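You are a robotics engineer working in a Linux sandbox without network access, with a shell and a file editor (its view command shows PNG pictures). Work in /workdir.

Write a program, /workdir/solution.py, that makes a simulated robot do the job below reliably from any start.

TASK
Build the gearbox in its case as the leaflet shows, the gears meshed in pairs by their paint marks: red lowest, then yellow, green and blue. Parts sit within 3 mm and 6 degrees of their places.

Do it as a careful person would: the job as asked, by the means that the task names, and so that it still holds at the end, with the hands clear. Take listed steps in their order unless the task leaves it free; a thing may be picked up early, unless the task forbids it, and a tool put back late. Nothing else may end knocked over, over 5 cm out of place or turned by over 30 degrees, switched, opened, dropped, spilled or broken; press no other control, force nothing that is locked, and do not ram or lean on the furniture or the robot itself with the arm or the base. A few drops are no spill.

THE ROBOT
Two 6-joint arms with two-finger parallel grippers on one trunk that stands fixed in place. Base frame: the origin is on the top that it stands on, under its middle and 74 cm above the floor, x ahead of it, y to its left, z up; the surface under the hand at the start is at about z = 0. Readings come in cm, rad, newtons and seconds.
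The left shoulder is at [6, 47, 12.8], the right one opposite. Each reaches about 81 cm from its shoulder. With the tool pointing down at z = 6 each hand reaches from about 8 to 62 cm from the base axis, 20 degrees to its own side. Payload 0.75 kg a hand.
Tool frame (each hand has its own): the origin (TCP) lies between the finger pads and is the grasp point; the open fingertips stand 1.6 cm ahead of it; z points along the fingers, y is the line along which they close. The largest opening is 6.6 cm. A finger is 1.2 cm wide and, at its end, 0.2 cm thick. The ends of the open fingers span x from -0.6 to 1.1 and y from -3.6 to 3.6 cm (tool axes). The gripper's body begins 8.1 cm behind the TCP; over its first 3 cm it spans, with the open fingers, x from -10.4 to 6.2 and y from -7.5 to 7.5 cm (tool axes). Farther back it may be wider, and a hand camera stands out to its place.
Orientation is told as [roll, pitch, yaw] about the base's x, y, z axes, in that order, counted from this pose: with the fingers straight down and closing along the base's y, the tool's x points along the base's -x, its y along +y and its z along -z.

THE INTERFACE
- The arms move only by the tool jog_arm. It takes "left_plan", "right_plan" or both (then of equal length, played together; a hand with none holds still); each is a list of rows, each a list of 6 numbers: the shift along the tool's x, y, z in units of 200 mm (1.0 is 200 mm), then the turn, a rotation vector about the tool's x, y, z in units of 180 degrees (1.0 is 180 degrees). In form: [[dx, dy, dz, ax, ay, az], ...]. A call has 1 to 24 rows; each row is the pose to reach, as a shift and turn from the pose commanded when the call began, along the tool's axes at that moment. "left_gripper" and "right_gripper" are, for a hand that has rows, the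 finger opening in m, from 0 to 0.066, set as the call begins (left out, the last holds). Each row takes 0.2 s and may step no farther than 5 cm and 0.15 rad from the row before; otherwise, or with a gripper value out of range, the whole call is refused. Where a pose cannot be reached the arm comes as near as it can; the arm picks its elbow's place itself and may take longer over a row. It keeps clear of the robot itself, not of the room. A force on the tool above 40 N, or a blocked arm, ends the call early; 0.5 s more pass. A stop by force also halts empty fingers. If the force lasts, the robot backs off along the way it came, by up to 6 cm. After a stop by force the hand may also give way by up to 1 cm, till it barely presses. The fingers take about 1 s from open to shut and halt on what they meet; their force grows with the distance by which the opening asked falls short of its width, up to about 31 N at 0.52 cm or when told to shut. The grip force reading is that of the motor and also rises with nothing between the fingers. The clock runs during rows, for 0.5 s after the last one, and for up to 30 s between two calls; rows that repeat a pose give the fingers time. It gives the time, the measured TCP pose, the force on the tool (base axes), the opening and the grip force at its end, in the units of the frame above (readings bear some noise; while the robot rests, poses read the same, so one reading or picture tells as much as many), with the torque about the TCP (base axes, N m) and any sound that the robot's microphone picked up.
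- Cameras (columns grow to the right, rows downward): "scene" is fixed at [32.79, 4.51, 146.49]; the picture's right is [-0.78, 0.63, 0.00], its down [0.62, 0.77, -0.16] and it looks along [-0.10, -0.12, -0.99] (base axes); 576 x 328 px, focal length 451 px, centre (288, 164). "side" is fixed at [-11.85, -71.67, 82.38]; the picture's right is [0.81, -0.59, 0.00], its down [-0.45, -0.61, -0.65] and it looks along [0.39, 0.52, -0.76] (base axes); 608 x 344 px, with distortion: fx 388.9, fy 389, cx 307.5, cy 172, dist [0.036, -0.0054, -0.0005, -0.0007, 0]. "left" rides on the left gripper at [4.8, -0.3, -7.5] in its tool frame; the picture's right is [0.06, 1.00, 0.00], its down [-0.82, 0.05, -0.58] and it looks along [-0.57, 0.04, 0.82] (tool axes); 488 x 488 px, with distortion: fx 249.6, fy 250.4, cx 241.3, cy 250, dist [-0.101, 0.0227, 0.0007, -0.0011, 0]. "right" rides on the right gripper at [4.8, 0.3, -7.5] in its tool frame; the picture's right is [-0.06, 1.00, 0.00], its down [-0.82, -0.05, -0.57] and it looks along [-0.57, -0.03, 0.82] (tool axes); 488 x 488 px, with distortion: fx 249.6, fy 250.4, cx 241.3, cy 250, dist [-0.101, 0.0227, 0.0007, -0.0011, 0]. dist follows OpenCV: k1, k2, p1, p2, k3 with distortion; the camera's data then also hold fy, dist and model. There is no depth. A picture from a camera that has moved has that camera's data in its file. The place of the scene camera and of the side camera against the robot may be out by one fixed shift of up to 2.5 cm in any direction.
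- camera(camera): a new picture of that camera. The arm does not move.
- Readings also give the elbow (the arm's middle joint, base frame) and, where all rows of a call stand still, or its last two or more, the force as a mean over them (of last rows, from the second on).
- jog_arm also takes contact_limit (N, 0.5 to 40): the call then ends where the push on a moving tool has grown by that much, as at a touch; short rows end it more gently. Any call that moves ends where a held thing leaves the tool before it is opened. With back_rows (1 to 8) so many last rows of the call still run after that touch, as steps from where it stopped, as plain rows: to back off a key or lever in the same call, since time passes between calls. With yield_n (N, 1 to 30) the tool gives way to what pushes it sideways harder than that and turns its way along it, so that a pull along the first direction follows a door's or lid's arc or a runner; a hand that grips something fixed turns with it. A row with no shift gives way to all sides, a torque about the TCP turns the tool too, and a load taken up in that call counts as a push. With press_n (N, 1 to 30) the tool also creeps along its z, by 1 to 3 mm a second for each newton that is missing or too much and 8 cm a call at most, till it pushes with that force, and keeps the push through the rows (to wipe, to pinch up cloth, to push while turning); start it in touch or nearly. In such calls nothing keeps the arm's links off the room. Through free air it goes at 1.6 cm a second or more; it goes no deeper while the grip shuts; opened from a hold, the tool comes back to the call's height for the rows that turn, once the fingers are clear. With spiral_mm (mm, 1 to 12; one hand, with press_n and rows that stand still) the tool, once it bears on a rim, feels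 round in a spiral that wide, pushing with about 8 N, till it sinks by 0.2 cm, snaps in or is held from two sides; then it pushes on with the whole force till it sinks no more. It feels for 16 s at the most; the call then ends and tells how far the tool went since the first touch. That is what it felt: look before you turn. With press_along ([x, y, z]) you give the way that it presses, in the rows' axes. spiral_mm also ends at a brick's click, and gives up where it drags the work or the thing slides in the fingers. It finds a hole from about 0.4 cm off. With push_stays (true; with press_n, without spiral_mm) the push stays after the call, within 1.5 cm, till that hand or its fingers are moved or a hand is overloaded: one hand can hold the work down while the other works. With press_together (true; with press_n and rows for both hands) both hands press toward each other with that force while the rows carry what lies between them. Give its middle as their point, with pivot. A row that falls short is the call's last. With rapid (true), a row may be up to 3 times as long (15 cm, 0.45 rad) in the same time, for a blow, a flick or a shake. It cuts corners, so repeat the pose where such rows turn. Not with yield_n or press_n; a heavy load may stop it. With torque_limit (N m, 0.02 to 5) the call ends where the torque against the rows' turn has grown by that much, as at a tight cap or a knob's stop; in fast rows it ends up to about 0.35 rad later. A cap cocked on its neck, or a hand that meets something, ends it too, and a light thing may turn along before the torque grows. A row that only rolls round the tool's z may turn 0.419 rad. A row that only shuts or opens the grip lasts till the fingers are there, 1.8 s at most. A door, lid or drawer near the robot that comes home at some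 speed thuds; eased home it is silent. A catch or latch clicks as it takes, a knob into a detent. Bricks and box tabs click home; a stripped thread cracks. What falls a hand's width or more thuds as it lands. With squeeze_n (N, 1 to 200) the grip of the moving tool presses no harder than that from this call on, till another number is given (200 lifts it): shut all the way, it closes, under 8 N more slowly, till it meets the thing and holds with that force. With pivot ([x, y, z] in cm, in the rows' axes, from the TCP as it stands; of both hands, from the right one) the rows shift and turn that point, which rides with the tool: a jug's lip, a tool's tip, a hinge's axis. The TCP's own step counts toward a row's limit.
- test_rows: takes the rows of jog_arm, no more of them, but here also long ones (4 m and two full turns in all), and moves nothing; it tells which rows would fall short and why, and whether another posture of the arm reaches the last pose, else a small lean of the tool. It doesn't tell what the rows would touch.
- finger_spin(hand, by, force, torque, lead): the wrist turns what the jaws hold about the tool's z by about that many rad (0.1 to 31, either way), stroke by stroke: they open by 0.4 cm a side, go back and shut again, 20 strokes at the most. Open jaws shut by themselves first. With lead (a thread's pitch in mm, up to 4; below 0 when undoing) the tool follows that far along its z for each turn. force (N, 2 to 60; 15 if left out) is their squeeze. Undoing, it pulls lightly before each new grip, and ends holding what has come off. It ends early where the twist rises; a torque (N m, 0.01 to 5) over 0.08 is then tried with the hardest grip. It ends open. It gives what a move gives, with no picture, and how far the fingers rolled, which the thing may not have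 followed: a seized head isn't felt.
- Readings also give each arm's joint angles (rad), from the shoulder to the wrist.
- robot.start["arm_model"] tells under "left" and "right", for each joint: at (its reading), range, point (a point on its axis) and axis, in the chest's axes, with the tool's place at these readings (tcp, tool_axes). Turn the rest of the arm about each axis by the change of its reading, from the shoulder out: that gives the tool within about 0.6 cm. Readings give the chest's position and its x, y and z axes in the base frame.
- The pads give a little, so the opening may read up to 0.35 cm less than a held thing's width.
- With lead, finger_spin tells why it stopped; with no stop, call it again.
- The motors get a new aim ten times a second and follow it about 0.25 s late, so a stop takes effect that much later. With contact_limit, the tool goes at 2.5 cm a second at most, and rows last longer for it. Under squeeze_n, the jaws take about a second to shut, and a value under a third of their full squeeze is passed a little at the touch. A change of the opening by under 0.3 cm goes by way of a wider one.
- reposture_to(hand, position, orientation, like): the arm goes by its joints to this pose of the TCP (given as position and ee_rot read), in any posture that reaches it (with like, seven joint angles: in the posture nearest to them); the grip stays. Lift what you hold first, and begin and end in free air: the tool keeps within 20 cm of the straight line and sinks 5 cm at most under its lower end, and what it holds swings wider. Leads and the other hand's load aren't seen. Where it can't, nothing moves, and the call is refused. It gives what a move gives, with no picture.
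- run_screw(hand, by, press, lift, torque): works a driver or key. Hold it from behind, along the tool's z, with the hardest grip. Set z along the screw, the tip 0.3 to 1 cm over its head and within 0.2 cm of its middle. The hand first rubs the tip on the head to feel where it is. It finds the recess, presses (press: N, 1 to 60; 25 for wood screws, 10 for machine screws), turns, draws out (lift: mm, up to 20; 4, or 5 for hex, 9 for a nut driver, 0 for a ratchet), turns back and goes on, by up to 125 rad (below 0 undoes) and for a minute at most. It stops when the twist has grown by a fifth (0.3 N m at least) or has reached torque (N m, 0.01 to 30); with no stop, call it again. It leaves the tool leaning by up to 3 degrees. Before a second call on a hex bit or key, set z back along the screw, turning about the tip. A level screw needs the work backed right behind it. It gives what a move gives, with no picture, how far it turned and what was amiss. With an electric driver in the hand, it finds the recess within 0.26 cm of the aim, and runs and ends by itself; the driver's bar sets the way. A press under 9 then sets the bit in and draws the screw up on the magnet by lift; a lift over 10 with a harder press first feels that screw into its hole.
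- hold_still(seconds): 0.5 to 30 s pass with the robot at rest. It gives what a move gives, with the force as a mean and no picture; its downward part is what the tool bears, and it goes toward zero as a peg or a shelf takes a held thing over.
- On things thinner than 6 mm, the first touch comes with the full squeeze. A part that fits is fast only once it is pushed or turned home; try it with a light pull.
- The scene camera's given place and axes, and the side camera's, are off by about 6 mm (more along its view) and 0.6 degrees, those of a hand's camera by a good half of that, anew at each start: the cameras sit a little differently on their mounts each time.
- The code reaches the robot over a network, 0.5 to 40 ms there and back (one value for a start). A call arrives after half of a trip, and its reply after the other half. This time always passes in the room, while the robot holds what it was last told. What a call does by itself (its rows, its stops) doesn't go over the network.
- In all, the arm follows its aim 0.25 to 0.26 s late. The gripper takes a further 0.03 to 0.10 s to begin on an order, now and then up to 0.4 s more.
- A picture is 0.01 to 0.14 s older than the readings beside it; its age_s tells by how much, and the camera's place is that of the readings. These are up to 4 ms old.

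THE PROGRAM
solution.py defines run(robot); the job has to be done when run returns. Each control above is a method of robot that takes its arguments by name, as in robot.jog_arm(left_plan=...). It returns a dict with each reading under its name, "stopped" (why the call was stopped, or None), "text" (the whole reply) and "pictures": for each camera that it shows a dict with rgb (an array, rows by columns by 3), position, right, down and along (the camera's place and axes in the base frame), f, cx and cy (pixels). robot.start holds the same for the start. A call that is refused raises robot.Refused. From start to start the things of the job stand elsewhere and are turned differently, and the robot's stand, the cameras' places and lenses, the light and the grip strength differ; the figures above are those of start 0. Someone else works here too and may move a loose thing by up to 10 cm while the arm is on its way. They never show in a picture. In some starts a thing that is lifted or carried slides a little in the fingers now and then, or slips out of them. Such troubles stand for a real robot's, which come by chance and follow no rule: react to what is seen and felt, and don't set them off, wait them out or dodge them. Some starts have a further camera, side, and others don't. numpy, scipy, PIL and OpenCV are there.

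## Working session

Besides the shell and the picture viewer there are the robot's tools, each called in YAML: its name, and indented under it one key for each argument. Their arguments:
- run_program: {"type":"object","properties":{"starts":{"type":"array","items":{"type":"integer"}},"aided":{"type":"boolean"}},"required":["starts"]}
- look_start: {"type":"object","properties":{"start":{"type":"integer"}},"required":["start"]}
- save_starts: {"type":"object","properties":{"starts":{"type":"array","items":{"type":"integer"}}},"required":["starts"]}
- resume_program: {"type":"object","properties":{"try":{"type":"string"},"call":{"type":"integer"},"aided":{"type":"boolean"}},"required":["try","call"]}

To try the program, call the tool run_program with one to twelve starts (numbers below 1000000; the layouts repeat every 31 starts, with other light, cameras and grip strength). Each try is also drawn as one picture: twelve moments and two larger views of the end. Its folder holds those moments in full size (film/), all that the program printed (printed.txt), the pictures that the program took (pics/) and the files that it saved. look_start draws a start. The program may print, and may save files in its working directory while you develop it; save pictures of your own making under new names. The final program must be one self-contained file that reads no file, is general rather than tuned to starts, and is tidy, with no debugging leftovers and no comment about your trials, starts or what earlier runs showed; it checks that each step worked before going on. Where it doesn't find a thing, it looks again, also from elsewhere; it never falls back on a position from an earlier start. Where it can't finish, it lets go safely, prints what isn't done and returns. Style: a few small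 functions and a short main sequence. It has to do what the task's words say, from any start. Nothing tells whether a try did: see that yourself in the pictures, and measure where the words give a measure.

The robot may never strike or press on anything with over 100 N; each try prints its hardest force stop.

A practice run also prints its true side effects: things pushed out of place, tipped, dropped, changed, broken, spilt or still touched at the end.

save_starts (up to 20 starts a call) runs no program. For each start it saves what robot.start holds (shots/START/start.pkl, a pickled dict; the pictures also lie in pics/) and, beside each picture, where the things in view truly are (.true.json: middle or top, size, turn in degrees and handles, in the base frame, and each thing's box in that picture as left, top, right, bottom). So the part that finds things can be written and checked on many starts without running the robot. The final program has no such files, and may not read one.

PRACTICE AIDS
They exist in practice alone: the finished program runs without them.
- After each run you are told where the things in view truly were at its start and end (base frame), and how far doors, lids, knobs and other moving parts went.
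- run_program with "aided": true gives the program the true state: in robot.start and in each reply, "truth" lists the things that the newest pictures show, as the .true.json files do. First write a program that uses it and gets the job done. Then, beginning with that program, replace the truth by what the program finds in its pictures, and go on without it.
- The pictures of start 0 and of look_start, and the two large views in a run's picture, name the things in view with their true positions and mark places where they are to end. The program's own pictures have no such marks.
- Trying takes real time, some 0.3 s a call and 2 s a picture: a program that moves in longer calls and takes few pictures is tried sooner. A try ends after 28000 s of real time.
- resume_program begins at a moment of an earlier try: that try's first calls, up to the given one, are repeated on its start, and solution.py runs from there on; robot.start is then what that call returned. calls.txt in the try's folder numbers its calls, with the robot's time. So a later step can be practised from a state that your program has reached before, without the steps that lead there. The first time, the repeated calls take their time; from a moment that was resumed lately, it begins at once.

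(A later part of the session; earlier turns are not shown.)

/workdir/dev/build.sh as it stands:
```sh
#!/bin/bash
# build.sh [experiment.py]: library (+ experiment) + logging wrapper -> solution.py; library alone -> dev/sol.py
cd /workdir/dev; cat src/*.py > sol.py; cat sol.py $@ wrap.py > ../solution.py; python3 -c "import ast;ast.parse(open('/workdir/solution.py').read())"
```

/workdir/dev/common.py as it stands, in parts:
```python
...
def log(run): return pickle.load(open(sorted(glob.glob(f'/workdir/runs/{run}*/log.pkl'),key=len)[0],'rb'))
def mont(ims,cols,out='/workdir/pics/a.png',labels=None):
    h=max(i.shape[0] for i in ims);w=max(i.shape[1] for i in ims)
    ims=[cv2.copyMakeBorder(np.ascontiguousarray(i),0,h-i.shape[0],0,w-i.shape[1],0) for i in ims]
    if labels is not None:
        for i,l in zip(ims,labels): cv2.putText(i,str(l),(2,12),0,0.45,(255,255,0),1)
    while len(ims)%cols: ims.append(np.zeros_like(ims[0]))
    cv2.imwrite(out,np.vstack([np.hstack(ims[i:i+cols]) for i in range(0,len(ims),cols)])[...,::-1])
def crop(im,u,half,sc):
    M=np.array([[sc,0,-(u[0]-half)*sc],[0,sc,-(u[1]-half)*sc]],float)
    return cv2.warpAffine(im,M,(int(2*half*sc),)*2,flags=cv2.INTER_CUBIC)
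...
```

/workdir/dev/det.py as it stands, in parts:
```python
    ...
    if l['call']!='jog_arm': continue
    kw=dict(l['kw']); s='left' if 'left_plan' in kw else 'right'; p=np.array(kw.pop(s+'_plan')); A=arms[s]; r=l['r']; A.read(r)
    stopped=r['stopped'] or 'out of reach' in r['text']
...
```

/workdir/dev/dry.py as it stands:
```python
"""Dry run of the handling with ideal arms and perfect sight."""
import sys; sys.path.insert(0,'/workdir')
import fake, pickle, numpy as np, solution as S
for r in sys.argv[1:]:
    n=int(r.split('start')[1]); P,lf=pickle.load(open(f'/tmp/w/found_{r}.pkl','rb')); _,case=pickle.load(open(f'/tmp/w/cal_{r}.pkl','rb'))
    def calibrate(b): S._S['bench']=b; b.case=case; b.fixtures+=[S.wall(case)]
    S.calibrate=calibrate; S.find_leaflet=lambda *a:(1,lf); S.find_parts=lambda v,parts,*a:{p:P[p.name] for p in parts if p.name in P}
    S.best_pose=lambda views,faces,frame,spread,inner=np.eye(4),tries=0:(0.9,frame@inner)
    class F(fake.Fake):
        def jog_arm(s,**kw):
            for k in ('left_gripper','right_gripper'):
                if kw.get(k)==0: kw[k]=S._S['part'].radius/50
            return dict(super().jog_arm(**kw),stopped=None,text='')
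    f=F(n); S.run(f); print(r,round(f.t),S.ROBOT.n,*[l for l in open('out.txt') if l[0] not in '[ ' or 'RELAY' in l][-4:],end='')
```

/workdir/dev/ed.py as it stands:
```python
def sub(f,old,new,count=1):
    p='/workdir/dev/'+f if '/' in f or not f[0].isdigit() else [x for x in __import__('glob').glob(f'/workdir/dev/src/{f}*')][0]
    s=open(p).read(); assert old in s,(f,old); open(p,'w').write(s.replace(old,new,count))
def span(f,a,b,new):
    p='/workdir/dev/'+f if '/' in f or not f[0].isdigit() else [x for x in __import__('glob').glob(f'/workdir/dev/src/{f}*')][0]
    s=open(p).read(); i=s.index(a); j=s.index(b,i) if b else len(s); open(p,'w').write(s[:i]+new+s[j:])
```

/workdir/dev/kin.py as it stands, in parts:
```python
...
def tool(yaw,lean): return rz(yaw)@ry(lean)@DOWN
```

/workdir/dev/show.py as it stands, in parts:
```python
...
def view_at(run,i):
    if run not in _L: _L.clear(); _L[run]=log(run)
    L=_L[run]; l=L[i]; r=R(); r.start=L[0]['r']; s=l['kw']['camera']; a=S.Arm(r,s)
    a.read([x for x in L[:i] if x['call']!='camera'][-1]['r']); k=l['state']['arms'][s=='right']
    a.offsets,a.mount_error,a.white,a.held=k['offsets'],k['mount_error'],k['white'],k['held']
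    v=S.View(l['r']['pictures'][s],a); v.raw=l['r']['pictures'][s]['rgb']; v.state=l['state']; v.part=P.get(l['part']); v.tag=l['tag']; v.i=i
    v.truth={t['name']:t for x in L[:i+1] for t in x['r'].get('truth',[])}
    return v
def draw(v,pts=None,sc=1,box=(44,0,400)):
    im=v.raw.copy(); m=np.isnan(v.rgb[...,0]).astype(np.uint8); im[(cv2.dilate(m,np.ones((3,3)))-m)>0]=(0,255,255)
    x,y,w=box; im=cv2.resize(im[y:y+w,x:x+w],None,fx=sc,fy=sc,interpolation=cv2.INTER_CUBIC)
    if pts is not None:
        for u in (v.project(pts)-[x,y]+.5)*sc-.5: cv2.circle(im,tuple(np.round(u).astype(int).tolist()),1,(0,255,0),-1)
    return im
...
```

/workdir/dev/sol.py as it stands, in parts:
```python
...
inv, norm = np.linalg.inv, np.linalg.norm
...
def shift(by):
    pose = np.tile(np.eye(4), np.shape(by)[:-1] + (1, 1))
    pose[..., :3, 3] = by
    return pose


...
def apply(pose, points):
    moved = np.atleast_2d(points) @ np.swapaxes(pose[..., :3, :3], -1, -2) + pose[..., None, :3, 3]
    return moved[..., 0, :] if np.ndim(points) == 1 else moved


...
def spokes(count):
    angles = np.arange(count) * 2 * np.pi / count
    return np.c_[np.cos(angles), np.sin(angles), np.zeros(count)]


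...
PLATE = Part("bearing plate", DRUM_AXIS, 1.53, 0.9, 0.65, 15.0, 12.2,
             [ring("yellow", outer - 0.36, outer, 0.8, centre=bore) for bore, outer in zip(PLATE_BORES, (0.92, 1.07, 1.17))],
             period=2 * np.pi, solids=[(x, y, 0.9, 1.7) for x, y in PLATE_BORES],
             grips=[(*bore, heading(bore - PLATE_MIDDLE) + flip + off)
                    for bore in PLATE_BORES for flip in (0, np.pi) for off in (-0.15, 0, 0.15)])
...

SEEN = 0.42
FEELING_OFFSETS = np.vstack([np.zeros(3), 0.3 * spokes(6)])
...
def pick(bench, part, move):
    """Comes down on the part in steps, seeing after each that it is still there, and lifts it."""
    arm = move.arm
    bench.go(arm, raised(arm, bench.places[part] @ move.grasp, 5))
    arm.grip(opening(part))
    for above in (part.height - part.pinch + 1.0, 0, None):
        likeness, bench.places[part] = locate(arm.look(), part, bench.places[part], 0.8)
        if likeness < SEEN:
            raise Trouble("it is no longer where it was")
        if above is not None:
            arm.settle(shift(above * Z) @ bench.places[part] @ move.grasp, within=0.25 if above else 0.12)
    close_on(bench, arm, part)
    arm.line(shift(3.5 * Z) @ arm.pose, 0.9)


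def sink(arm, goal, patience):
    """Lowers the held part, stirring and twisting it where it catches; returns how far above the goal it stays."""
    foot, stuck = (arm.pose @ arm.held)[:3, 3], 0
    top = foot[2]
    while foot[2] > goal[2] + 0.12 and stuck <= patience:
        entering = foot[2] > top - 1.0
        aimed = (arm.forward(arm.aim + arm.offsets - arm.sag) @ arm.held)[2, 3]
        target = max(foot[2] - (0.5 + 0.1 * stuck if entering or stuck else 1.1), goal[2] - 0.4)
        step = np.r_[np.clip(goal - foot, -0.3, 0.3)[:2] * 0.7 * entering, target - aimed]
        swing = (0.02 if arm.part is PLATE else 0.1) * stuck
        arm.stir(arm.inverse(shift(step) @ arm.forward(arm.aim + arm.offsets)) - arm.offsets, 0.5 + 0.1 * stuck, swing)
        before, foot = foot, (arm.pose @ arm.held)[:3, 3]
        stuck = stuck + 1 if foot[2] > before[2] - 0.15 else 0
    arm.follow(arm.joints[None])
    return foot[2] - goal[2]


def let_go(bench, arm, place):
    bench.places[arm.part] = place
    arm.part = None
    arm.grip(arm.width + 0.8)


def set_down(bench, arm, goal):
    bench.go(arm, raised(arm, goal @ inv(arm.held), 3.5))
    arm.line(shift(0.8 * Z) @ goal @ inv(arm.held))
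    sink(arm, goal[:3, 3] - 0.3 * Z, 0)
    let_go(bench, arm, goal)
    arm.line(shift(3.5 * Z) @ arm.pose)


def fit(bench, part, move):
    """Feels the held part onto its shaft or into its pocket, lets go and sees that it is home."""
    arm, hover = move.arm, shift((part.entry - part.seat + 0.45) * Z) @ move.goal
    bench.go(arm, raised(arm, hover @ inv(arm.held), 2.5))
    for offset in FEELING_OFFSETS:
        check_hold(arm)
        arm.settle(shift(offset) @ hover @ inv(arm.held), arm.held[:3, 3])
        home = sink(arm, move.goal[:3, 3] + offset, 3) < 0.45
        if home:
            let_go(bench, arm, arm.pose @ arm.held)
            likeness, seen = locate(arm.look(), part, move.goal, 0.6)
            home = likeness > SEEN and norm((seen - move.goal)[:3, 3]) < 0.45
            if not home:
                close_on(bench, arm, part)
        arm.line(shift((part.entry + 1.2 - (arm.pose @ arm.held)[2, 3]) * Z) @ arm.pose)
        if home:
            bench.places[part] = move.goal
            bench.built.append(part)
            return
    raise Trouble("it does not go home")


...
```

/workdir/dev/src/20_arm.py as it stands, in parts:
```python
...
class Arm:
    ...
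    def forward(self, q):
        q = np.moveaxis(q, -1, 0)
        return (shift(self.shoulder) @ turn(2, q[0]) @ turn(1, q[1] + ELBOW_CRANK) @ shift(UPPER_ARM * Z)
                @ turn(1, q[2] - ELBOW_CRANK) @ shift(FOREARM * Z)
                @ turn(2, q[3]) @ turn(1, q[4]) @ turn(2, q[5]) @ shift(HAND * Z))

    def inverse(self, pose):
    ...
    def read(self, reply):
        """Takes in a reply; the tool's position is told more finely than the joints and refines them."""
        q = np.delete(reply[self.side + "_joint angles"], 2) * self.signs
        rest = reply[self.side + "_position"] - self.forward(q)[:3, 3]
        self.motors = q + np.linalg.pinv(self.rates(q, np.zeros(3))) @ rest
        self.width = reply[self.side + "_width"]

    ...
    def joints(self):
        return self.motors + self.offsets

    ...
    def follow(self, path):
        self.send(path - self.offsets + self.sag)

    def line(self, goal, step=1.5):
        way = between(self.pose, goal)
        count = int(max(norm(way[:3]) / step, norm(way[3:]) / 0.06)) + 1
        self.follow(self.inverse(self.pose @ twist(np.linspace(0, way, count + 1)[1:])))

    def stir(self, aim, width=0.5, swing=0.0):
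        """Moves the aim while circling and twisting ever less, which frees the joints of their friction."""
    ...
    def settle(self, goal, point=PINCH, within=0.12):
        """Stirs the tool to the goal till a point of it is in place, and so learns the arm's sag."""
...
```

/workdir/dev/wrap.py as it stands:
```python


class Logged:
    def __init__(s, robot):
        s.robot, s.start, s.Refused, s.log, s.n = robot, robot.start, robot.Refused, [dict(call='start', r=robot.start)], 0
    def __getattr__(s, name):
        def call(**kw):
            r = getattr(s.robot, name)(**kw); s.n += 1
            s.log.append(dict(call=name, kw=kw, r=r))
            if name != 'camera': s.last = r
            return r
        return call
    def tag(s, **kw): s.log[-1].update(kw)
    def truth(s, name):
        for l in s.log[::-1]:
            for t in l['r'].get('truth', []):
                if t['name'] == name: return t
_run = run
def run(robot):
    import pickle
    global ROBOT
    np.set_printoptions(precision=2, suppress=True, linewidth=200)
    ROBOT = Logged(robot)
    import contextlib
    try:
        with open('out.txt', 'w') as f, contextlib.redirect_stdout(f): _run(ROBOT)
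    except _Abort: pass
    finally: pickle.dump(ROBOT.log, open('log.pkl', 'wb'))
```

```bash
cd /workdir/dev; python3 - <<'E'
from ed import *
sub('det.py',"r=l['r']; A.read(r)","r=l['r']; A.read(r)")
E
python3 det.py 017_start32 258 283 | cut -c1-150; python3 det.py 017_start38 114 121 | cut -c1-150;  python3 det.py 017_start47 206 214 | cut -c1-150; grep -B4 "no longer" ../runs/017_start47/out.txt | cut -c1-130
```

```text
258 1 rel [ -1.38 -24.65   7.2 ] aim [ -0.99 -24.63   8.29] lag [  3 -13 -13  -7   0   8] F [0 0 0] [49.1, -18.8, 6.4] 1 {'right_gripper': 0.0}  [0.57
259 camera closed
260 4 rel [ -2.02 -24.45   0.48] aim [ -0.87 -24.45   3.26] lag [  3 -33 -31  -5   8   8] F [ 2  0 -7] [48.8, -18.9, 8.3] 1   
261 15 rel [-0.14  0.13  4.84] aim [0.52 0.14 7.6 ] lag [  2 -36 -19  -4   0  -6] F [18  0  1] [36.9, 2.7, 12.7] 1   
262 camera fit
263 1 rel [0.01 0.13 3.18] aim [0.57 0.14 5.41] lag [  2 -31 -11  -4  -2  -1] F [17 -1  1] [36.9, 2.7, 11.1] 1   
264 8 rel [-0.07  0.14  3.72] aim [0.58 0.14 5.11] lag [  1 -15 -13  -2  -7   4] F [0 0 0] [36.9, 2.7, 11.6] 2   
265 8 rel [0.03 0.02 3.61] aim [0.65 0.   5.24] lag [  0 -16 -18  -1   0   3] F [6 0 1] [37.0, 2.8, 11.5] 3   
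266 8 rel [-0.13  0.02  3.66] aim [ 0.61 -0.02  5.47] lag [  0 -17 -21  -1  -1   1] F [ 4  0 -1] [37.0, 2.7, 11.6] 3   
267 8 rel [0.05 0.01 4.09] aim [ 0.73 -0.04  5.67] lag [ -1 -17 -14   0  -6   0] F [ 6 -1  1] [37.0, 2.8, 12.0] 3   
268 8 rel [ 0.13 -0.03  3.74] aim [ 0.7  -0.05  5.17] lag [  1 -15 -14  -2  -3   4] F [4 1 0] [37.1, 2.8, 11.7] 4   
269 8 rel [-0.04 -0.01  3.37] aim [ 0.61 -0.03  4.82] lag [  1 -12 -21  -2   1   2] F [5 0 1] [37.0, 2.7, 11.3] 5   
270 8 rel [0.   0.01 3.24] aim [ 0.64 -0.03  4.44] lag [ -1  -9 -18   0  -2   2] F [-5  0  0] [37.0, 2.8, 11.2] 5   
271 8 rel [0.14 0.12 3.27] aim [ 0.63 -0.04  4.22] lag [ -4  -9 -11   3  -4  -6] F [2 1 3] [37.0, 3.0, 11.2] 7   
272 8 rel [ 0.11 -0.32  3.24] aim [ 0.54 -0.12  4.15] lag [  0  -3 -21   7   7  -9] F [3 0 4] [37.4, 2.9, 11.2] 10   
273 22 rel [-24.63   8.83   2.44] aim [-24.33   9.08   2.69] lag [ 3 -1 -6  5 -2 -3] F [0 1 0] [16.9, -14.4, 10.4] 9   
274 3 rel [-24.68   8.73  -0.26] aim [-24.25   9.06  -0.02] lag [  3   3 -10   8  -1  -7] F [1 0 1] [16.9, -14.5, 7.7] 9   
275 8 rel [-25.37   9.02  -0.61] aim [-24.49   9.26   0.22] lag [  2  -7 -20   7   1   1] F [ 0  0 -4] [16.5, -15.0, 7.3] 9   
276 8 rel [-25.07   9.32  -0.83] aim [-24.31   9.54  -0.14] lag [  1  -4 -18   7   1   1] F [-3 -1 -3] [16.5, -14.7, 7.1] 9   
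277 8 rel [-25.15   9.28  -1.1 ] aim [-24.37   9.55  -0.35] lag [  3  -7 -17   7   0   4] F [ 0  0 -1] [16.4, -14.8, 6.8] 9   
278 8 rel [-25.16   9.32  -1.44] aim [-24.37   9.61  -0.63] lag [  4  -9 -17   6   1   5] F [-1 -1 -3] [16.4, -14.8, 6.5] 9   
279 8 rel [-25.     9.53  -1.92] aim [-24.35   9.65  -1.53] lag [  2   0 -13   3  -4   4] F [-4  0  1] [16.3, -14.6, 6.0] 9   
280 8 rel [-24.83   9.6   -1.91] aim [-24.34   9.68  -1.53] lag [  1   1 -14   1   3   5] F [-4  0  1] [16.3, -14.5, 6.0] 9   
281 1 rel [-24.73   9.57  -1.91] aim [-23.82   9.54  -0.91] lag [ -1 -17 -14   1  -3   0] F [ 4  0 -2] [16.4, -14.4, 6.0] 9   
282 1 rel [-24.55   9.48  -1.92] aim [-23.82   9.54  -0.91] lag [ -1 -17 -14   3   3   0] F [ 3 -1 -2] [21.0, -17.7, 0.9] 90 {'right_gripper': 0.0242}
283 3 rel [-24.42   9.35   1.45] aim [-23.63   9.47   2.61] lag [ -3 -17 -18   7   3   2] F [ 0  0 -4] [21.0, -17.7, 0.9] 90   
114 2 rel [ 0.03 -0.18  1.66] aim [0.2  0.01 2.14] lag [ 5 -6 -7 -2  3 -4] F [ 1 -1  3] [36.9, 7.0, 6.2] 0   [-0.908  0.574  1.232 -0.005  1.33  -0.63
115 8 rel [-0.08 -0.02  0.8 ] aim [0.2  0.01 1.84] lag [  1 -15 -10  -1   5  -1] F [6 0 1] [36.9, 7.2, 5.4] 0   
116 8 rel [-0.06 -0.06  1.04] aim [0.25 0.03 2.08] lag [  2 -15  -9   0   3   2] F [5 0 1] [36.9, 7.2, 5.6] 0   
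117 8 rel [0.02 0.01 0.57] aim [0.28 0.08 1.58] lag [  1 -17  -6   0   2   3] F [5 0 1] [37.0, 7.2, 5.2] 0   
118 8 rel [-0.03  0.01  0.25] aim [0.26 0.08 1.11] lag [  1 -14  -5   1  -1   3] F [ 7 -1  5] [37.0, 7.2, 4.8] 0   
119 8 rel [-0.02  0.01  0.25] aim [0.26 0.08 0.79] lag [ 1 -8 -4  1 -4  1] F [ 5 -1  9] [37.0, 7.2, 4.8] 0   
120 8 rel [-0.01 -0.01  0.25] aim [0.26 0.08 0.69] lag [ 1 -8 -1  1 -8 -4] F [ 5  0 10] [37.0, 7.2, 4.8] 0   
121 8 rel [-0.01  0.    0.25] aim [0.26 0.09 0.67] lag [ 2 -7 -3  0 -6 -9] F [1 0 7] [37.0, 7.2, 4.8] 1   
206 camera fit
207 2 rel [0.11 0.18 1.8 ] aim [0.51 0.23 2.12] lag [  1   1 -10  -1  -7   0] F [3 0 2] [41.9, -2.1, 6.5] 0   
208 8 rel [0.07 0.07 0.62] aim [0.52 0.23 1.82] lag [  1 -15 -10   4  -3  -1] F [-1  0  0] [42.0, -2.1, 5.3] 2   
209 8 rel [-0.02  0.08  0.96] aim [0.45 0.16 2.21] lag [  1 -15 -11   2  -4  -1] F [-8  0 -1] [41.9, -2.2, 5.6] 2   
210 8 rel [0.01 0.02 0.47] aim [0.48 0.1  1.71] lag [  1 -15 -11   1  -3   1] F [-2 -1  0] [42.0, -2.2, 5.2] 5   
211 8 rel [0.04 0.01 0.28] aim [0.48 0.09 1.22] lag [  2 -10 -11  -3  -3   3] F [-1  0  2] [42.0, -2.2, 5.0] 6   
212 8 rel [0.04 0.01 0.27] aim [0.47 0.08 1.03] lag [ 3 -7 -9 -3 -6  5] F [-4 -1  4] [42.0, -2.2, 5.0] 7   
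213 8 rel [0.03 0.03 0.3 ] aim [0.45 0.07 0.92] lag [ -2   1 -22   7   7 -10] F [-9  1  0] [42.0, -2.2, 5.0] 7   
214 8 rel [0.07 0.06 0.29] aim [0.44 0.06 0.85] lag [  1  -1 -15  -5   2   1] F [-10   1   3] [42.0, -2.2, 5.0] 8   
[127 199s] DONE sbb T[42.0, 2.2, 4.7] tilt 0 z[4.1, 5.2]
[127 199s] ===== large ball bearing T[35.0, -36.4, 0.6] tilt 0 z[0.0, 1.1]
[127 199s] plan right lean -0.1 roll -0.5 cost 0.3 home
      see hover 0.09 [-0.37 -0.1  -0.25]
The large ball bearing: it is no longer where it was.
```

```bash
cd /workdir/dev; cat > t.py <<'E'
from show import *
ims=[];lab=[]
for i in (257,259,262):
    v=view_at('017_start32',i); ims.append(draw(v,S.apply(v.tool@v.arm.held,0.85*S.spokes(16)) if i>257 else None,2,(144,90,200))); lab.append(i)
for i,l in enumerate(log('011_start21')):
    if l['call']=='camera' and ('shaft' in l.get('part','') or 'gear' in l.get('part','')) and l['tag'] in('over','after'):
        ims.append(crop(list(l['r']['pictures'].values())[0]['rgb'],(244,190),100,2)); lab.append(f"{i} {l['tag']} {l['part']}")
mont(ims,4,labels=lab)
E
python3 t.py
```

```text
(no output)
```

View /workdir/pics/a.png

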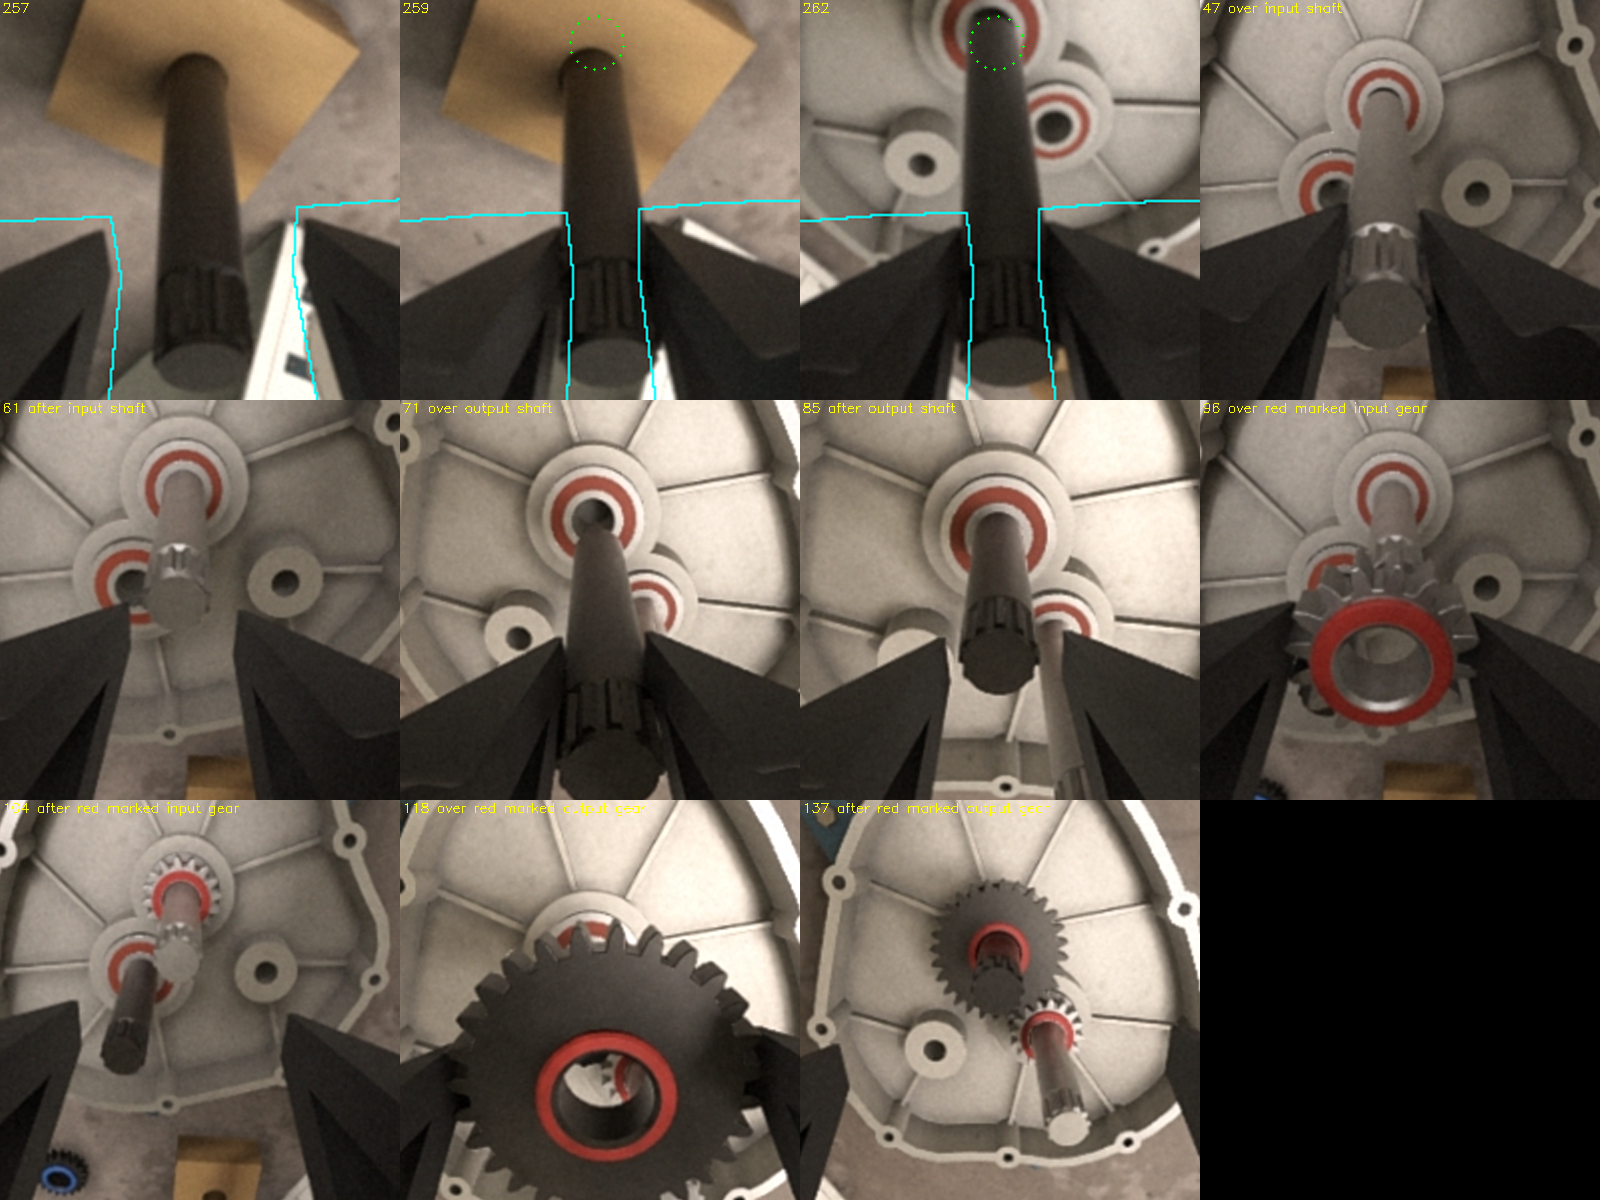

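```bash
cd /workdir/dev; python3 - <<'E'
from ed import *
span('80','def sink','def let_go','''def sink(arm, goal, patience):
    """Lowers the held part, stirring and twisting it where it catches; returns how far above the goal it stays."""
    foot, stuck = (arm.pose @ arm.held)[:3, 3], 0
    entry = foot[2] - HOVER
    while foot[2] > goal[2] + 0.12 + 0.16 * min(stuck, 2) and stuck <= patience:
        entering = foot[2] > entry - 0.5
        aimed = (arm.forward(arm.aim + arm.offsets - arm.sag) @ arm.held)[2, 3]
        target = max(foot[2] - (0.55 + 0.1 * stuck if entering or stuck else 1.1), goal[2] - 0.4)
        step = np.r_[np.clip(goal - foot, -0.3, 0.3)[:2] * 0.6 * entering, target - aimed]
        swing = (0.015 if arm.part is PLATE else 0.06) * min(stuck, 3)
        arm.stir(arm.inverse(shift(step) @ arm.forward(arm.aim + arm.offsets)) - arm.offsets, 0.33 + 0.1 * stuck, swing)
        before, foot = foot, (arm.pose @ arm.held)[:3, 3]
        stuck = stuck + 1 if foot[2] > before[2] - 0.15 else 0
    arm.follow(arm.joints[None])
    return foot[2] - goal[2]


''')
sub('80','SEEN = 0.42','SEEN, HOVER = 0.42, 1.1')
sub('80','part.seat + 0.45) * Z','part.seat + HOVER) * Z')
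sub('80','hover @ inv(arm.held), 2.5','hover @ inv(arm.held), 2')
sub('80','arm.line(shift(0.8 * Z) @ goal @ inv(arm.held))','arm.settle(shift(HOVER * Z) @ goal @ inv(arm.held), within=0.25)')
sub('80','goal[:3, 3] - 0.3 * Z, 0)','goal[:3, 3] - 0.2 * Z, 1)')
sub('80','arm.line(shift(3.5 * Z) @ arm.pose, 0.9)','arm.line(shift(4 * Z) @ arm.pose, 0.9)')
sub('spy.py',">= 3",">= 4")
E
./build.sh spy.py; cd /tmp/w; PYTHONPATH=$PYTHONPATH:/workdir/dev python3 /workdir/dev/dry.py 013_start8
```

```text
013_start8 755 533 The gearbox is built.
```

run_program:
  starts: [32,34,38,39,45,47,50,61]
  aided: true

```text
start 32: the program ran to its end; ended at 2019 s after 1205 calls; force stops 0; side effects: gb input yellow is still touched; picture: runs/018_start32/film.png
truly, at the start (base frame, cm): small ball bearing middle [30.7, 28.1, 0.6], turned -133.0 degrees; input shaft middle [46.7, 26.8, 7.0], turned -99.0 degrees; red marked input gear middle [21.8, 10.3, 0.9], turned -119.0 degrees; yellow marked input gear middle [12.5, 27.6, 0.9], turned -95.0 degrees; green marked input gear middle [38.9, 34.0, 0.9], turned -79.0 degrees; blue marked input gear middle [28.0, 35.2, 0.9], turned 171.0 degrees; small shaft washer middle [28.0, 46.3, 1.5], turned -97.0 degrees; large ball bearing middle [54.3, -35.4, 0.6], turned -167.0 degrees; output shaft middle [49.1, -18.9, 6.4], turned -88.0 degrees; red marked output gear middle [27.0, -28.1, 0.9], turned -165.0 degrees; yellow marked output gear middle [39.7, -26.2, 0.9], turned 67.0 degrees; green marked output gear middle [20.7, -4.2, 0.9], turned 16.0 degrees; blue marked output gear middle [43.1, -10.6, 0.9], turned -54.0 degrees; large shaft washer middle [28.7, -36.9, 1.5], turned -60.0 degrees; selector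 drum middle [21.4, 3.5, 5.1], turned 124.0 degrees; bearing plate middle [46.5, -46.7, 0.5], turned 1.0 degrees
truly, at the end (base frame, cm): small ball bearing middle [37.0, 7.2, 4.7], turned 168.0 degrees; input shaft middle [37.0, 7.3, 8.4], turned 76.0 degrees; red marked input gear middle [37.0, 7.3, 6.1], turned -123.0 degrees; yellow marked input gear middle [37.0, 6.8, 15.9], turned -81.0 degrees; green marked input gear middle [38.9, 34.0, 0.9], turned -79.0 degrees; blue marked input gear middle [28.0, 35.2, 0.9], turned 171.0 degrees; small shaft washer middle [28.0, 46.3, 1.5], turned -97.0 degrees; large ball bearing middle [37.0, 2.8, 4.7], turned -120.0 degrees; output shaft middle [37.0, 2.8, 7.8], turned -57.0 degrees; red marked output gear middle [37.0, 2.8, 6.1], turned -155.0 degrees; yellow marked output gear middle [37.0, 2.8, 7.8], turned 93.0 degrees; green marked output gear middle [20.7, -4.2, 0.9], turned 16.0 degrees; blue marked output gear middle [43.1, -10.6, 0.9], turned -54.0 degrees; large shaft washer middle [28.7, -36.9, 1.5], turned -60.0 degrees; selector drum middle [21.4, 3.5, 5.1], turned 124.0 degrees; bearing plate middle [46.5, -46.7, 0.5], turned 1.0 degrees

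start 34: the program ran to its end; ended at 614 s after 440 calls; force stops 0; side effects: none; picture: runs/018_start34/film.png
truly, at the start (base frame, cm): small ball bearing middle [25.3, 11.9, 0.6], turned 147.0 degrees; input shaft middle [52.2, 21.1, 7.0], turned -79.0 degrees; red marked input gear middle [39.6, 27.4, 0.9], turned -135.0 degrees; yellow marked input gear middle [15.9, 14.4, 0.9], turned -110.0 degrees; green marked input gear middle [29.2, 34.6, 0.9], turned 1.0 degrees; blue marked input gear middle [22.0, 36.1, 0.9], turned -75.0 degrees; small shaft washer middle [38.1, 36.4, 1.5], turned -104.0 degrees; large ball bearing middle [45.1, -18.2, 0.6], turned 18.0 degrees; output shaft middle [54.7, -10.2, 6.4], turned -87.0 degrees; red marked output gear middle [17.2, -25.0, 0.9], turned 51.0 degrees; yellow marked output gear middle [33.6, -22.9, 0.9], turned -59.0 degrees; green marked output gear middle [22.5, -2.6, 0.9], turned -140.0 degrees; blue marked output gear middle [37.3, -10.8, 0.9], turned -22.0 degrees; large shaft washer middle [42.1, -25.8, 1.5], turned -90.0 degrees; selector drum middle [65.5, 49.6, 5.1], turned -77.0 degrees; bearing plate middle [68.8, -22.9, 0.5], turned 111.0 degrees
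truly, at the end (base frame, cm): small ball bearing middle [42.0, 12.2, 4.7], turned 166.0 degrees; input shaft middle [42.0, 12.2, 8.4], turned -131.0 degrees; red marked input gear middle [35.9, 6.1, 4.3], turned 139.0 degrees; yellow marked input gear middle [15.9, 14.4, 0.9], turned -110.0 degrees; green marked input gear middle [29.2, 34.6, 0.9], turned 1.0 degrees; blue marked input gear middle [22.0, 36.1, 0.9], turned -75.0 degrees; small shaft washer middle [38.1, 36.4, 1.5], turned -104.0 degrees; large ball bearing middle [42.0, 7.8, 4.7], turned 22.0 degrees; output shaft middle [42.0, 7.8, 7.8], turned -73.0 degrees; red marked output gear middle [17.2, -25.0, 0.9], turned 51.0 degrees; yellow marked output gear middle [33.6, -22.9, 0.9], turned -59.0 degrees; green marked output gear middle [22.5, -2.6, 0.9], turned -140.0 degrees; blue marked output gear middle [37.3, -10.8, 0.9], turned -22.0 degrees; large shaft washer middle [42.1, -25.8, 1.5], turned -90.0 degrees; selector drum middle [65.5, 49.6, 5.1], turned -77.0 degrees; bearing plate middle [68.8, -22.9, 0.5], turned 111.0 degrees

start 38: the program ran to its end; ended at 684 s after 476 calls; force stops 0; side effects: none; picture: runs/018_start38/film.png
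truly, at the start (base frame, cm): small ball bearing middle [17.7, 11.6, 0.6], turned -25.0 degrees; input shaft middle [45.9, 17.6, 7.0], turned -81.0 degrees; red marked input gear middle [24.5, 10.7, 0.9], turned -50.0 degrees; yellow marked input gear middle [32.1, 27.6, 0.9], turned -69.0 degrees; green marked input gear middle [43.1, 28.7, 0.9], turned -2.0 degrees; blue marked input gear middle [22.2, 35.6, 0.9], turned -171.0 degrees; small shaft washer middle [32.3, 41.0, 1.5], turned -71.0 degrees; large ball bearing middle [56.3, -28.3, 0.6], turned 170.0 degrees; output shaft middle [51.0, -18.2, 6.4], turned -87.0 degrees; red marked output gear middle [17.0, -14.8, 0.9], turned 132.0 degrees; yellow marked output gear middle [25.5, -26.7, 0.9], turned 138.0 degrees; green marked output gear middle [25.3, -2.8, 0.9], turned 128.0 degrees; blue marked output gear middle [40.0, -17.3, 0.9], turned 132.0 degrees; large shaft washer middle [33.3, -30.2, 1.5], turned -88.0 degrees; selector drum middle [11.2, 34.7, 5.1], turned -155.0 degrees; bearing plate middle [35.2, -47.3, 0.5], turned 87.0 degrees
truly, at the end (base frame, cm): small ball bearing middle [37.0, 7.2, 4.7], turned -5.0 degrees; input shaft middle [37.0, 7.2, 8.4], turned -118.0 degrees; red marked input gear middle [31.9, 8.4, 3.5], turned 139.0 degrees; yellow marked input gear middle [32.1, 27.6, 0.9], turned -69.0 degrees; green marked input gear middle [43.1, 28.7, 0.9], turned -2.0 degrees; blue marked input gear middle [22.2, 35.6, 0.9], turned -171.0 degrees; small shaft washer middle [32.3, 41.0, 1.5], turned -71.0 degrees; large ball bearing middle [37.0, 2.8, 4.7], turned -141.0 degrees; output shaft middle [37.0, 2.8, 7.8], turned -63.0 degrees; red marked output gear middle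 [17.0, -14.8, 0.9], turned 132.0 degrees; yellow marked output gear middle [25.5, -26.7, 0.9], turned 138.0 degrees; green marked output gear middle [25.3, -2.8, 0.9], turned 128.0 degrees; blue marked output gear middle [40.0, -17.3, 0.9], turned 132.0 degrees; large shaft washer middle [33.3, -30.2, 1.5], turned -88.0 degrees; selector drum middle [11.2, 34.7, 5.1], turned -155.0 degrees; bearing plate middle [35.2, -47.3, 0.5], turned 87.0 degrees

start 39: the program ran to its end; ended at 784 s after 508 calls; force stops 0; side effects: none; picture: runs/018_start39/film.png
truly, at the start (base frame, cm): small ball bearing middle [21.4, 43.8, 0.6], turned 94.0 degrees; input shaft middle [50.9, 11.5, 7.0], turned -87.0 degrees; red marked input gear middle [39.2, 20.3, 0.9], turned -34.0 degrees; yellow marked input gear middle [34.2, 10.2, 0.9], turned 62.0 degrees; green marked input gear middle [35.1, 31.1, 0.9], turned 86.0 degrees; blue marked input gear middle [24.6, 30.0, 0.9], turned 147.0 degrees; small shaft washer middle [45.7, 40.3, 1.5], turned -90.0 degrees; large ball bearing middle [48.5, -47.3, 0.6], turned -146.0 degrees; output shaft middle [51.7, -12.8, 6.4], turned -109.0 degrees; red marked output gear middle [22.1, -34.6, 0.9], turned 88.0 degrees; yellow marked output gear middle [46.5, -25.2, 0.9], turned -55.0 degrees; green marked output gear middle [14.4, -11.2, 0.9], turned -32.0 degrees; blue marked output gear middle [37.9, -15.9, 0.9], turned 87.0 degrees; large shaft washer middle [30.3, -31.9, 1.5], turned -78.0 degrees; selector drum middle [16.5, 7.8, 5.1], turned -124.0 degrees; bearing plate middle [58.7, -26.3, 0.5], turned 22.0 degrees
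truly, at the end (base frame, cm): small ball bearing middle [42.0, 2.2, 4.7], turned 173.0 degrees; input shaft middle [42.0, 2.2, 8.4], turned -99.0 degrees; red marked input gear middle [42.0, 2.2, 6.1], turned 40.0 degrees; yellow marked input gear middle [34.2, 10.2, 0.9], turned 62.0 degrees; green marked input gear middle [35.1, 31.1, 0.9], turned 86.0 degrees; blue marked input gear middle [24.6, 30.0, 0.9], turned 147.0 degrees; small shaft washer middle [45.7, 40.3, 1.5], turned -90.0 degrees; large ball bearing middle [42.0, -2.2, 4.7], turned -88.0 degrees; output shaft middle [42.0, -2.2, 7.8], turned -97.0 degrees; red marked output gear middle [22.1, -34.6, 0.9], turned 88.0 degrees; yellow marked output gear middle [46.5, -25.2, 0.9], turned -55.0 degrees; green marked output gear middle [14.4, -11.2, 0.9], turned -32.0 degrees; blue marked output gear middle [37.9, -15.9, 0.9], turned 87.0 degrees; large shaft washer middle [30.3, -31.9, 1.5], turned -78.0 degrees; selector drum middle [16.5, 7.8, 5.1], turned -124.0 degrees; bearing plate middle [58.7, -26.3, 0.5], turned 22.0 degrees

start 45: the program ran to its end; ended at 721 s after 481 calls; force stops 0; side effects: none; picture: runs/018_start45/film.png
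truly, at the start (base frame, cm): small ball bearing middle [57.9, 25.5, 0.6], turned -37.0 degrees; input shaft middle [49.3, 1.5, 7.0], turned -99.0 degrees; red marked input gear middle [35.2, 4.4, 0.9], turned -67.0 degrees; yellow marked input gear middle [26.5, -1.0, 0.9], turned -126.0 degrees; green marked input gear middle [37.8, 17.7, 0.9], turned 46.0 degrees; blue marked input gear middle [23.7, 16.3, 0.9], turned -68.0 degrees; small shaft washer middle [40.3, 26.3, 1.5], turned -88.0 degrees; large ball bearing middle [26.8, -56.1, 0.6], turned -45.0 degrees; output shaft middle [50.7, -32.2, 6.4], turned -97.0 degrees; red marked output gear middle [14.6, -29.0, 0.9], turned 104.0 degrees; yellow marked output gear middle [30.9, -33.8, 0.9], turned 73.0 degrees; green marked output gear middle [20.1, -15.7, 0.9], turned -49.0 degrees; blue marked output gear middle [38.8, -25.5, 0.9], turned -79.0 degrees; large shaft washer middle [37.7, -49.3, 1.5], turned -91.0 degrees; selector drum middle [36.3, 36.9, 5.1], turned -14.0 degrees; bearing plate middle [52.9, -45.2, 0.5], turned -179.0 degrees
truly, at the end (base frame, cm): small ball bearing middle [37.0, -7.8, 4.7], turned -87.0 degrees; input shaft middle [37.0, -7.8, 8.4], turned -112.0 degrees; red marked input gear middle [42.0, -14.0, 3.5], turned 40.0 degrees; yellow marked input gear middle [26.5, -1.0, 0.9], turned -126.0 degrees; green marked input gear middle [37.8, 17.7, 0.9], turned 46.0 degrees; blue marked input gear middle [23.7, 16.3, 0.9], turned -68.0 degrees; small shaft washer middle [40.3, 26.3, 1.5], turned -88.0 degrees; large ball bearing middle [37.0, -12.2, 4.7], turned 35.0 degrees; output shaft middle [37.0, -12.2, 7.8], turned -72.0 degrees; red marked output gear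 middle [14.6, -29.0, 0.9], turned 104.0 degrees; yellow marked output gear middle [30.9, -33.8, 0.9], turned 73.0 degrees; green marked output gear middle [20.1, -15.7, 0.9], turned -49.0 degrees; blue marked output gear middle [38.8, -25.5, 0.9], turned -79.0 degrees; large shaft washer middle [37.7, -49.3, 1.5], turned -91.0 degrees; selector drum middle [36.3, 36.9, 5.1], turned -14.0 degrees; bearing plate middle [52.9, -45.2, 0.5], turned -179.0 degrees

start 47: the program ran to its end; ended at 813 s after 557 calls; force stops 0; side effects: none; picture: runs/018_start47/film.png
truly, at the start (base frame, cm): small ball bearing middle [34.7, 28.0, 0.6], turned -174.0 degrees; input shaft middle [51.3, 12.3, 7.0], turned -79.0 degrees; red marked input gear middle [31.5, 12.9, 0.9], turned -100.0 degrees; yellow marked input gear middle [17.1, 11.3, 0.9], turned -48.0 degrees; green marked input gear middle [36.8, 21.0, 0.9], turned 82.0 degrees; blue marked input gear middle [21.2, 27.0, 0.9], turned 59.0 degrees; small shaft washer middle [48.2, 42.2, 1.5], turned -93.0 degrees; large ball bearing middle [35.0, -36.4, 0.6], turned -49.0 degrees; output shaft middle [53.8, -19.9, 6.4], turned -68.0 degrees; red marked output gear middle [15.9, -20.1, 0.9], turned -58.0 degrees; yellow marked output gear middle [42.0, -27.7, 0.9], turned -145.0 degrees; green marked output gear middle [25.2, -12.2, 0.9], turned 99.0 degrees; blue marked output gear middle [42.4, -18.9, 0.9], turned 30.0 degrees; large shaft washer middle [48.0, -41.7, 1.5], turned -77.0 degrees; selector drum middle [66.7, 27.5, 5.1], turned 59.0 degrees; bearing plate middle [59.4, -34.2, 0.5], turned 104.0 degrees
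truly, at the end (base frame, cm): small ball bearing middle [42.0, 2.2, 4.7], turned 166.0 degrees; input shaft middle [42.0, 2.1, 8.4], turned -96.0 degrees; red marked input gear middle [42.0, 2.1, 6.1], turned -136.0 degrees; yellow marked input gear middle [17.1, 11.3, 0.9], turned -48.0 degrees; green marked input gear middle [36.8, 21.0, 0.9], turned 82.0 degrees; blue marked input gear middle [21.2, 27.0, 0.9], turned 59.0 degrees; small shaft washer middle [48.2, 42.2, 1.5], turned -93.0 degrees; large ball bearing middle [42.0, -2.2, 4.7], turned -135.0 degrees; output shaft middle [42.0, -2.2, 7.8], turned -51.0 degrees; red marked output gear middle [15.9, -20.1, 0.9], turned -58.0 degrees; yellow marked output gear middle [42.0, -27.7, 0.9], turned -145.0 degrees; green marked output gear middle [25.2, -12.2, 0.9], turned 99.0 degrees; blue marked output gear middle [42.4, -18.9, 0.9], turned 30.0 degrees; large shaft washer middle [48.0, -41.7, 1.5], turned -77.0 degrees; selector drum middle [66.7, 27.5, 5.1], turned 59.0 degrees; bearing plate middle [59.4, -34.2, 0.5], turned 104.0 degrees

start 50: the program ran to its end; ended at 933 s after 611 calls; force stops 0; side effects: gb input red is still touched; picture: runs/018_start50/film.png
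truly, at the start (base frame, cm): small ball bearing middle [12.6, 15.7, 0.6], turned 20.0 degrees; input shaft middle [40.0, 21.8, 7.0], turned -127.0 degrees; red marked input gear middle [39.5, 11.7, 0.9], turned -84.0 degrees; yellow marked input gear middle [19.3, 3.4, 0.9], turned 3.0 degrees; green marked input gear middle [23.6, 24.7, 0.9], turned 120.0 degrees; blue marked input gear middle [14.8, 29.2, 0.9], turned 38.0 degrees; small shaft washer middle [31.5, 37.1, 1.5], turned -126.0 degrees; large ball bearing middle [35.7, -29.7, 0.6], turned -176.0 degrees; output shaft middle [39.0, -18.8, 6.4], turned -108.0 degrees; red marked output gear middle [12.0, -28.6, 0.9], turned 150.0 degrees; yellow marked output gear middle [55.1, -31.7, 0.9], turned -105.0 degrees; green marked output gear middle [22.4, -21.7, 0.9], turned -107.0 degrees; blue marked output gear middle [44.5, -30.8, 0.9], turned 114.0 degrees; large shaft washer middle [27.6, -39.9, 1.5], turned -79.0 degrees; selector drum middle [53.5, 31.7, 5.1], turned 66.0 degrees; bearing plate middle [15.5, -9.0, 0.5], turned 18.0 degrees
truly, at the end (base frame, cm): small ball bearing middle [32.0, 2.2, 4.7], turned 13.0 degrees; input shaft middle [32.0, 2.2, 8.4], turned -165.0 degrees; red marked input gear middle [31.8, 1.2, 15.1], turned 150.0 degrees; yellow marked input gear middle [19.3, 3.4, 0.9], turned 3.0 degrees; green marked input gear middle [23.6, 24.7, 0.9], turned 120.0 degrees; blue marked input gear middle [14.8, 29.2, 0.9], turned 38.0 degrees; small shaft washer middle [31.5, 37.1, 1.5], turned -126.0 degrees; large ball bearing middle [32.0, -2.2, 4.7], turned -135.0 degrees; output shaft middle [32.0, -2.2, 7.8], turned -87.0 degrees; red marked output gear middle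 [12.0, -28.6, 0.9], turned 150.0 degrees; yellow marked output gear middle [55.1, -31.7, 0.9], turned -105.0 degrees; green marked output gear middle [22.4, -21.7, 0.9], turned -107.0 degrees; blue marked output gear middle [44.5, -30.8, 0.9], turned 114.0 degrees; large shaft washer middle [27.6, -39.9, 1.5], turned -79.0 degrees; selector drum middle [53.5, 31.7, 5.1], turned 66.0 degrees; bearing plate middle [15.5, -9.0, 0.5], turned 18.0 degrees

start 61: the program ran to its end; ended at 917 s after 594 calls; force stops 0; side effects: none; picture: runs/018_start61/film.png
truly, at the start (base frame, cm): small ball bearing middle [19.1, 42.2, 0.6], turned -60.0 degrees; input shaft middle [36.5, 15.4, 7.0], turned -87.0 degrees; red marked input gear middle [18.4, 10.4, 0.9], turned 140.0 degrees; yellow marked input gear middle [15.4, 3.3, 0.9], turned -46.0 degrees; green marked input gear middle [20.3, 22.5, 0.9], turned 111.0 degrees; blue marked input gear middle [11.8, 26.2, 0.9], turned 34.0 degrees; small shaft washer middle [30.4, 43.5, 1.5], turned -114.0 degrees; large ball bearing middle [8.9, -11.6, 0.6], turned 34.0 degrees; output shaft middle [40.3, -18.1, 6.4], turned -99.0 degrees; red marked output gear middle [11.0, -34.4, 0.9], turned 126.0 degrees; yellow marked output gear middle [33.2, -30.4, 0.9], turned 164.0 degrees; green marked output gear middle [0.8, -15.7, 0.9], turned 90.0 degrees; blue marked output gear middle [21.2, -18.7, 0.9], turned 38.0 degrees; large shaft washer middle [32.5, -41.5, 1.5], turned -116.0 degrees; selector drum middle [28.5, 20.7, 5.1], turned -94.0 degrees; bearing plate middle [54.3, -36.5, 0.5], turned -44.0 degrees
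truly, at the end (base frame, cm): small ball bearing middle [27.0, 2.2, 4.7], turned -81.0 degrees; input shaft middle [27.0, 2.2, 8.4], turned -125.0 degrees; red marked input gear middle [29.4, 0.5, 5.5], turned -125.0 degrees; yellow marked input gear middle [15.4, 3.3, 0.9], turned -46.0 degrees; green marked input gear middle [20.3, 22.5, 0.9], turned 111.0 degrees; blue marked input gear middle [11.8, 26.2, 0.9], turned 34.0 degrees; small shaft washer middle [30.4, 43.5, 1.5], turned -114.0 degrees; large ball bearing middle [27.0, -2.2, 4.7], turned 33.0 degrees; output shaft middle [27.0, -2.2, 7.8], turned -76.0 degrees; red marked output gear middle [11.0, -34.4, 0.9], turned 126.0 degrees; yellow marked output gear middle [33.2, -30.4, 0.9], turned 164.0 degrees; green marked output gear middle [0.8, -15.7, 0.9], turned 90.0 degrees; blue marked output gear middle [21.2, -18.7, 0.9], turned 38.0 degrees; large shaft washer middle [32.5, -41.5, 1.5], turned -116.0 degrees; selector drum middle [28.5, 20.7, 5.1], turned -94.0 degrees; bearing plate middle [54.3, -36.5, 0.5], turned -44.0 degrees
```

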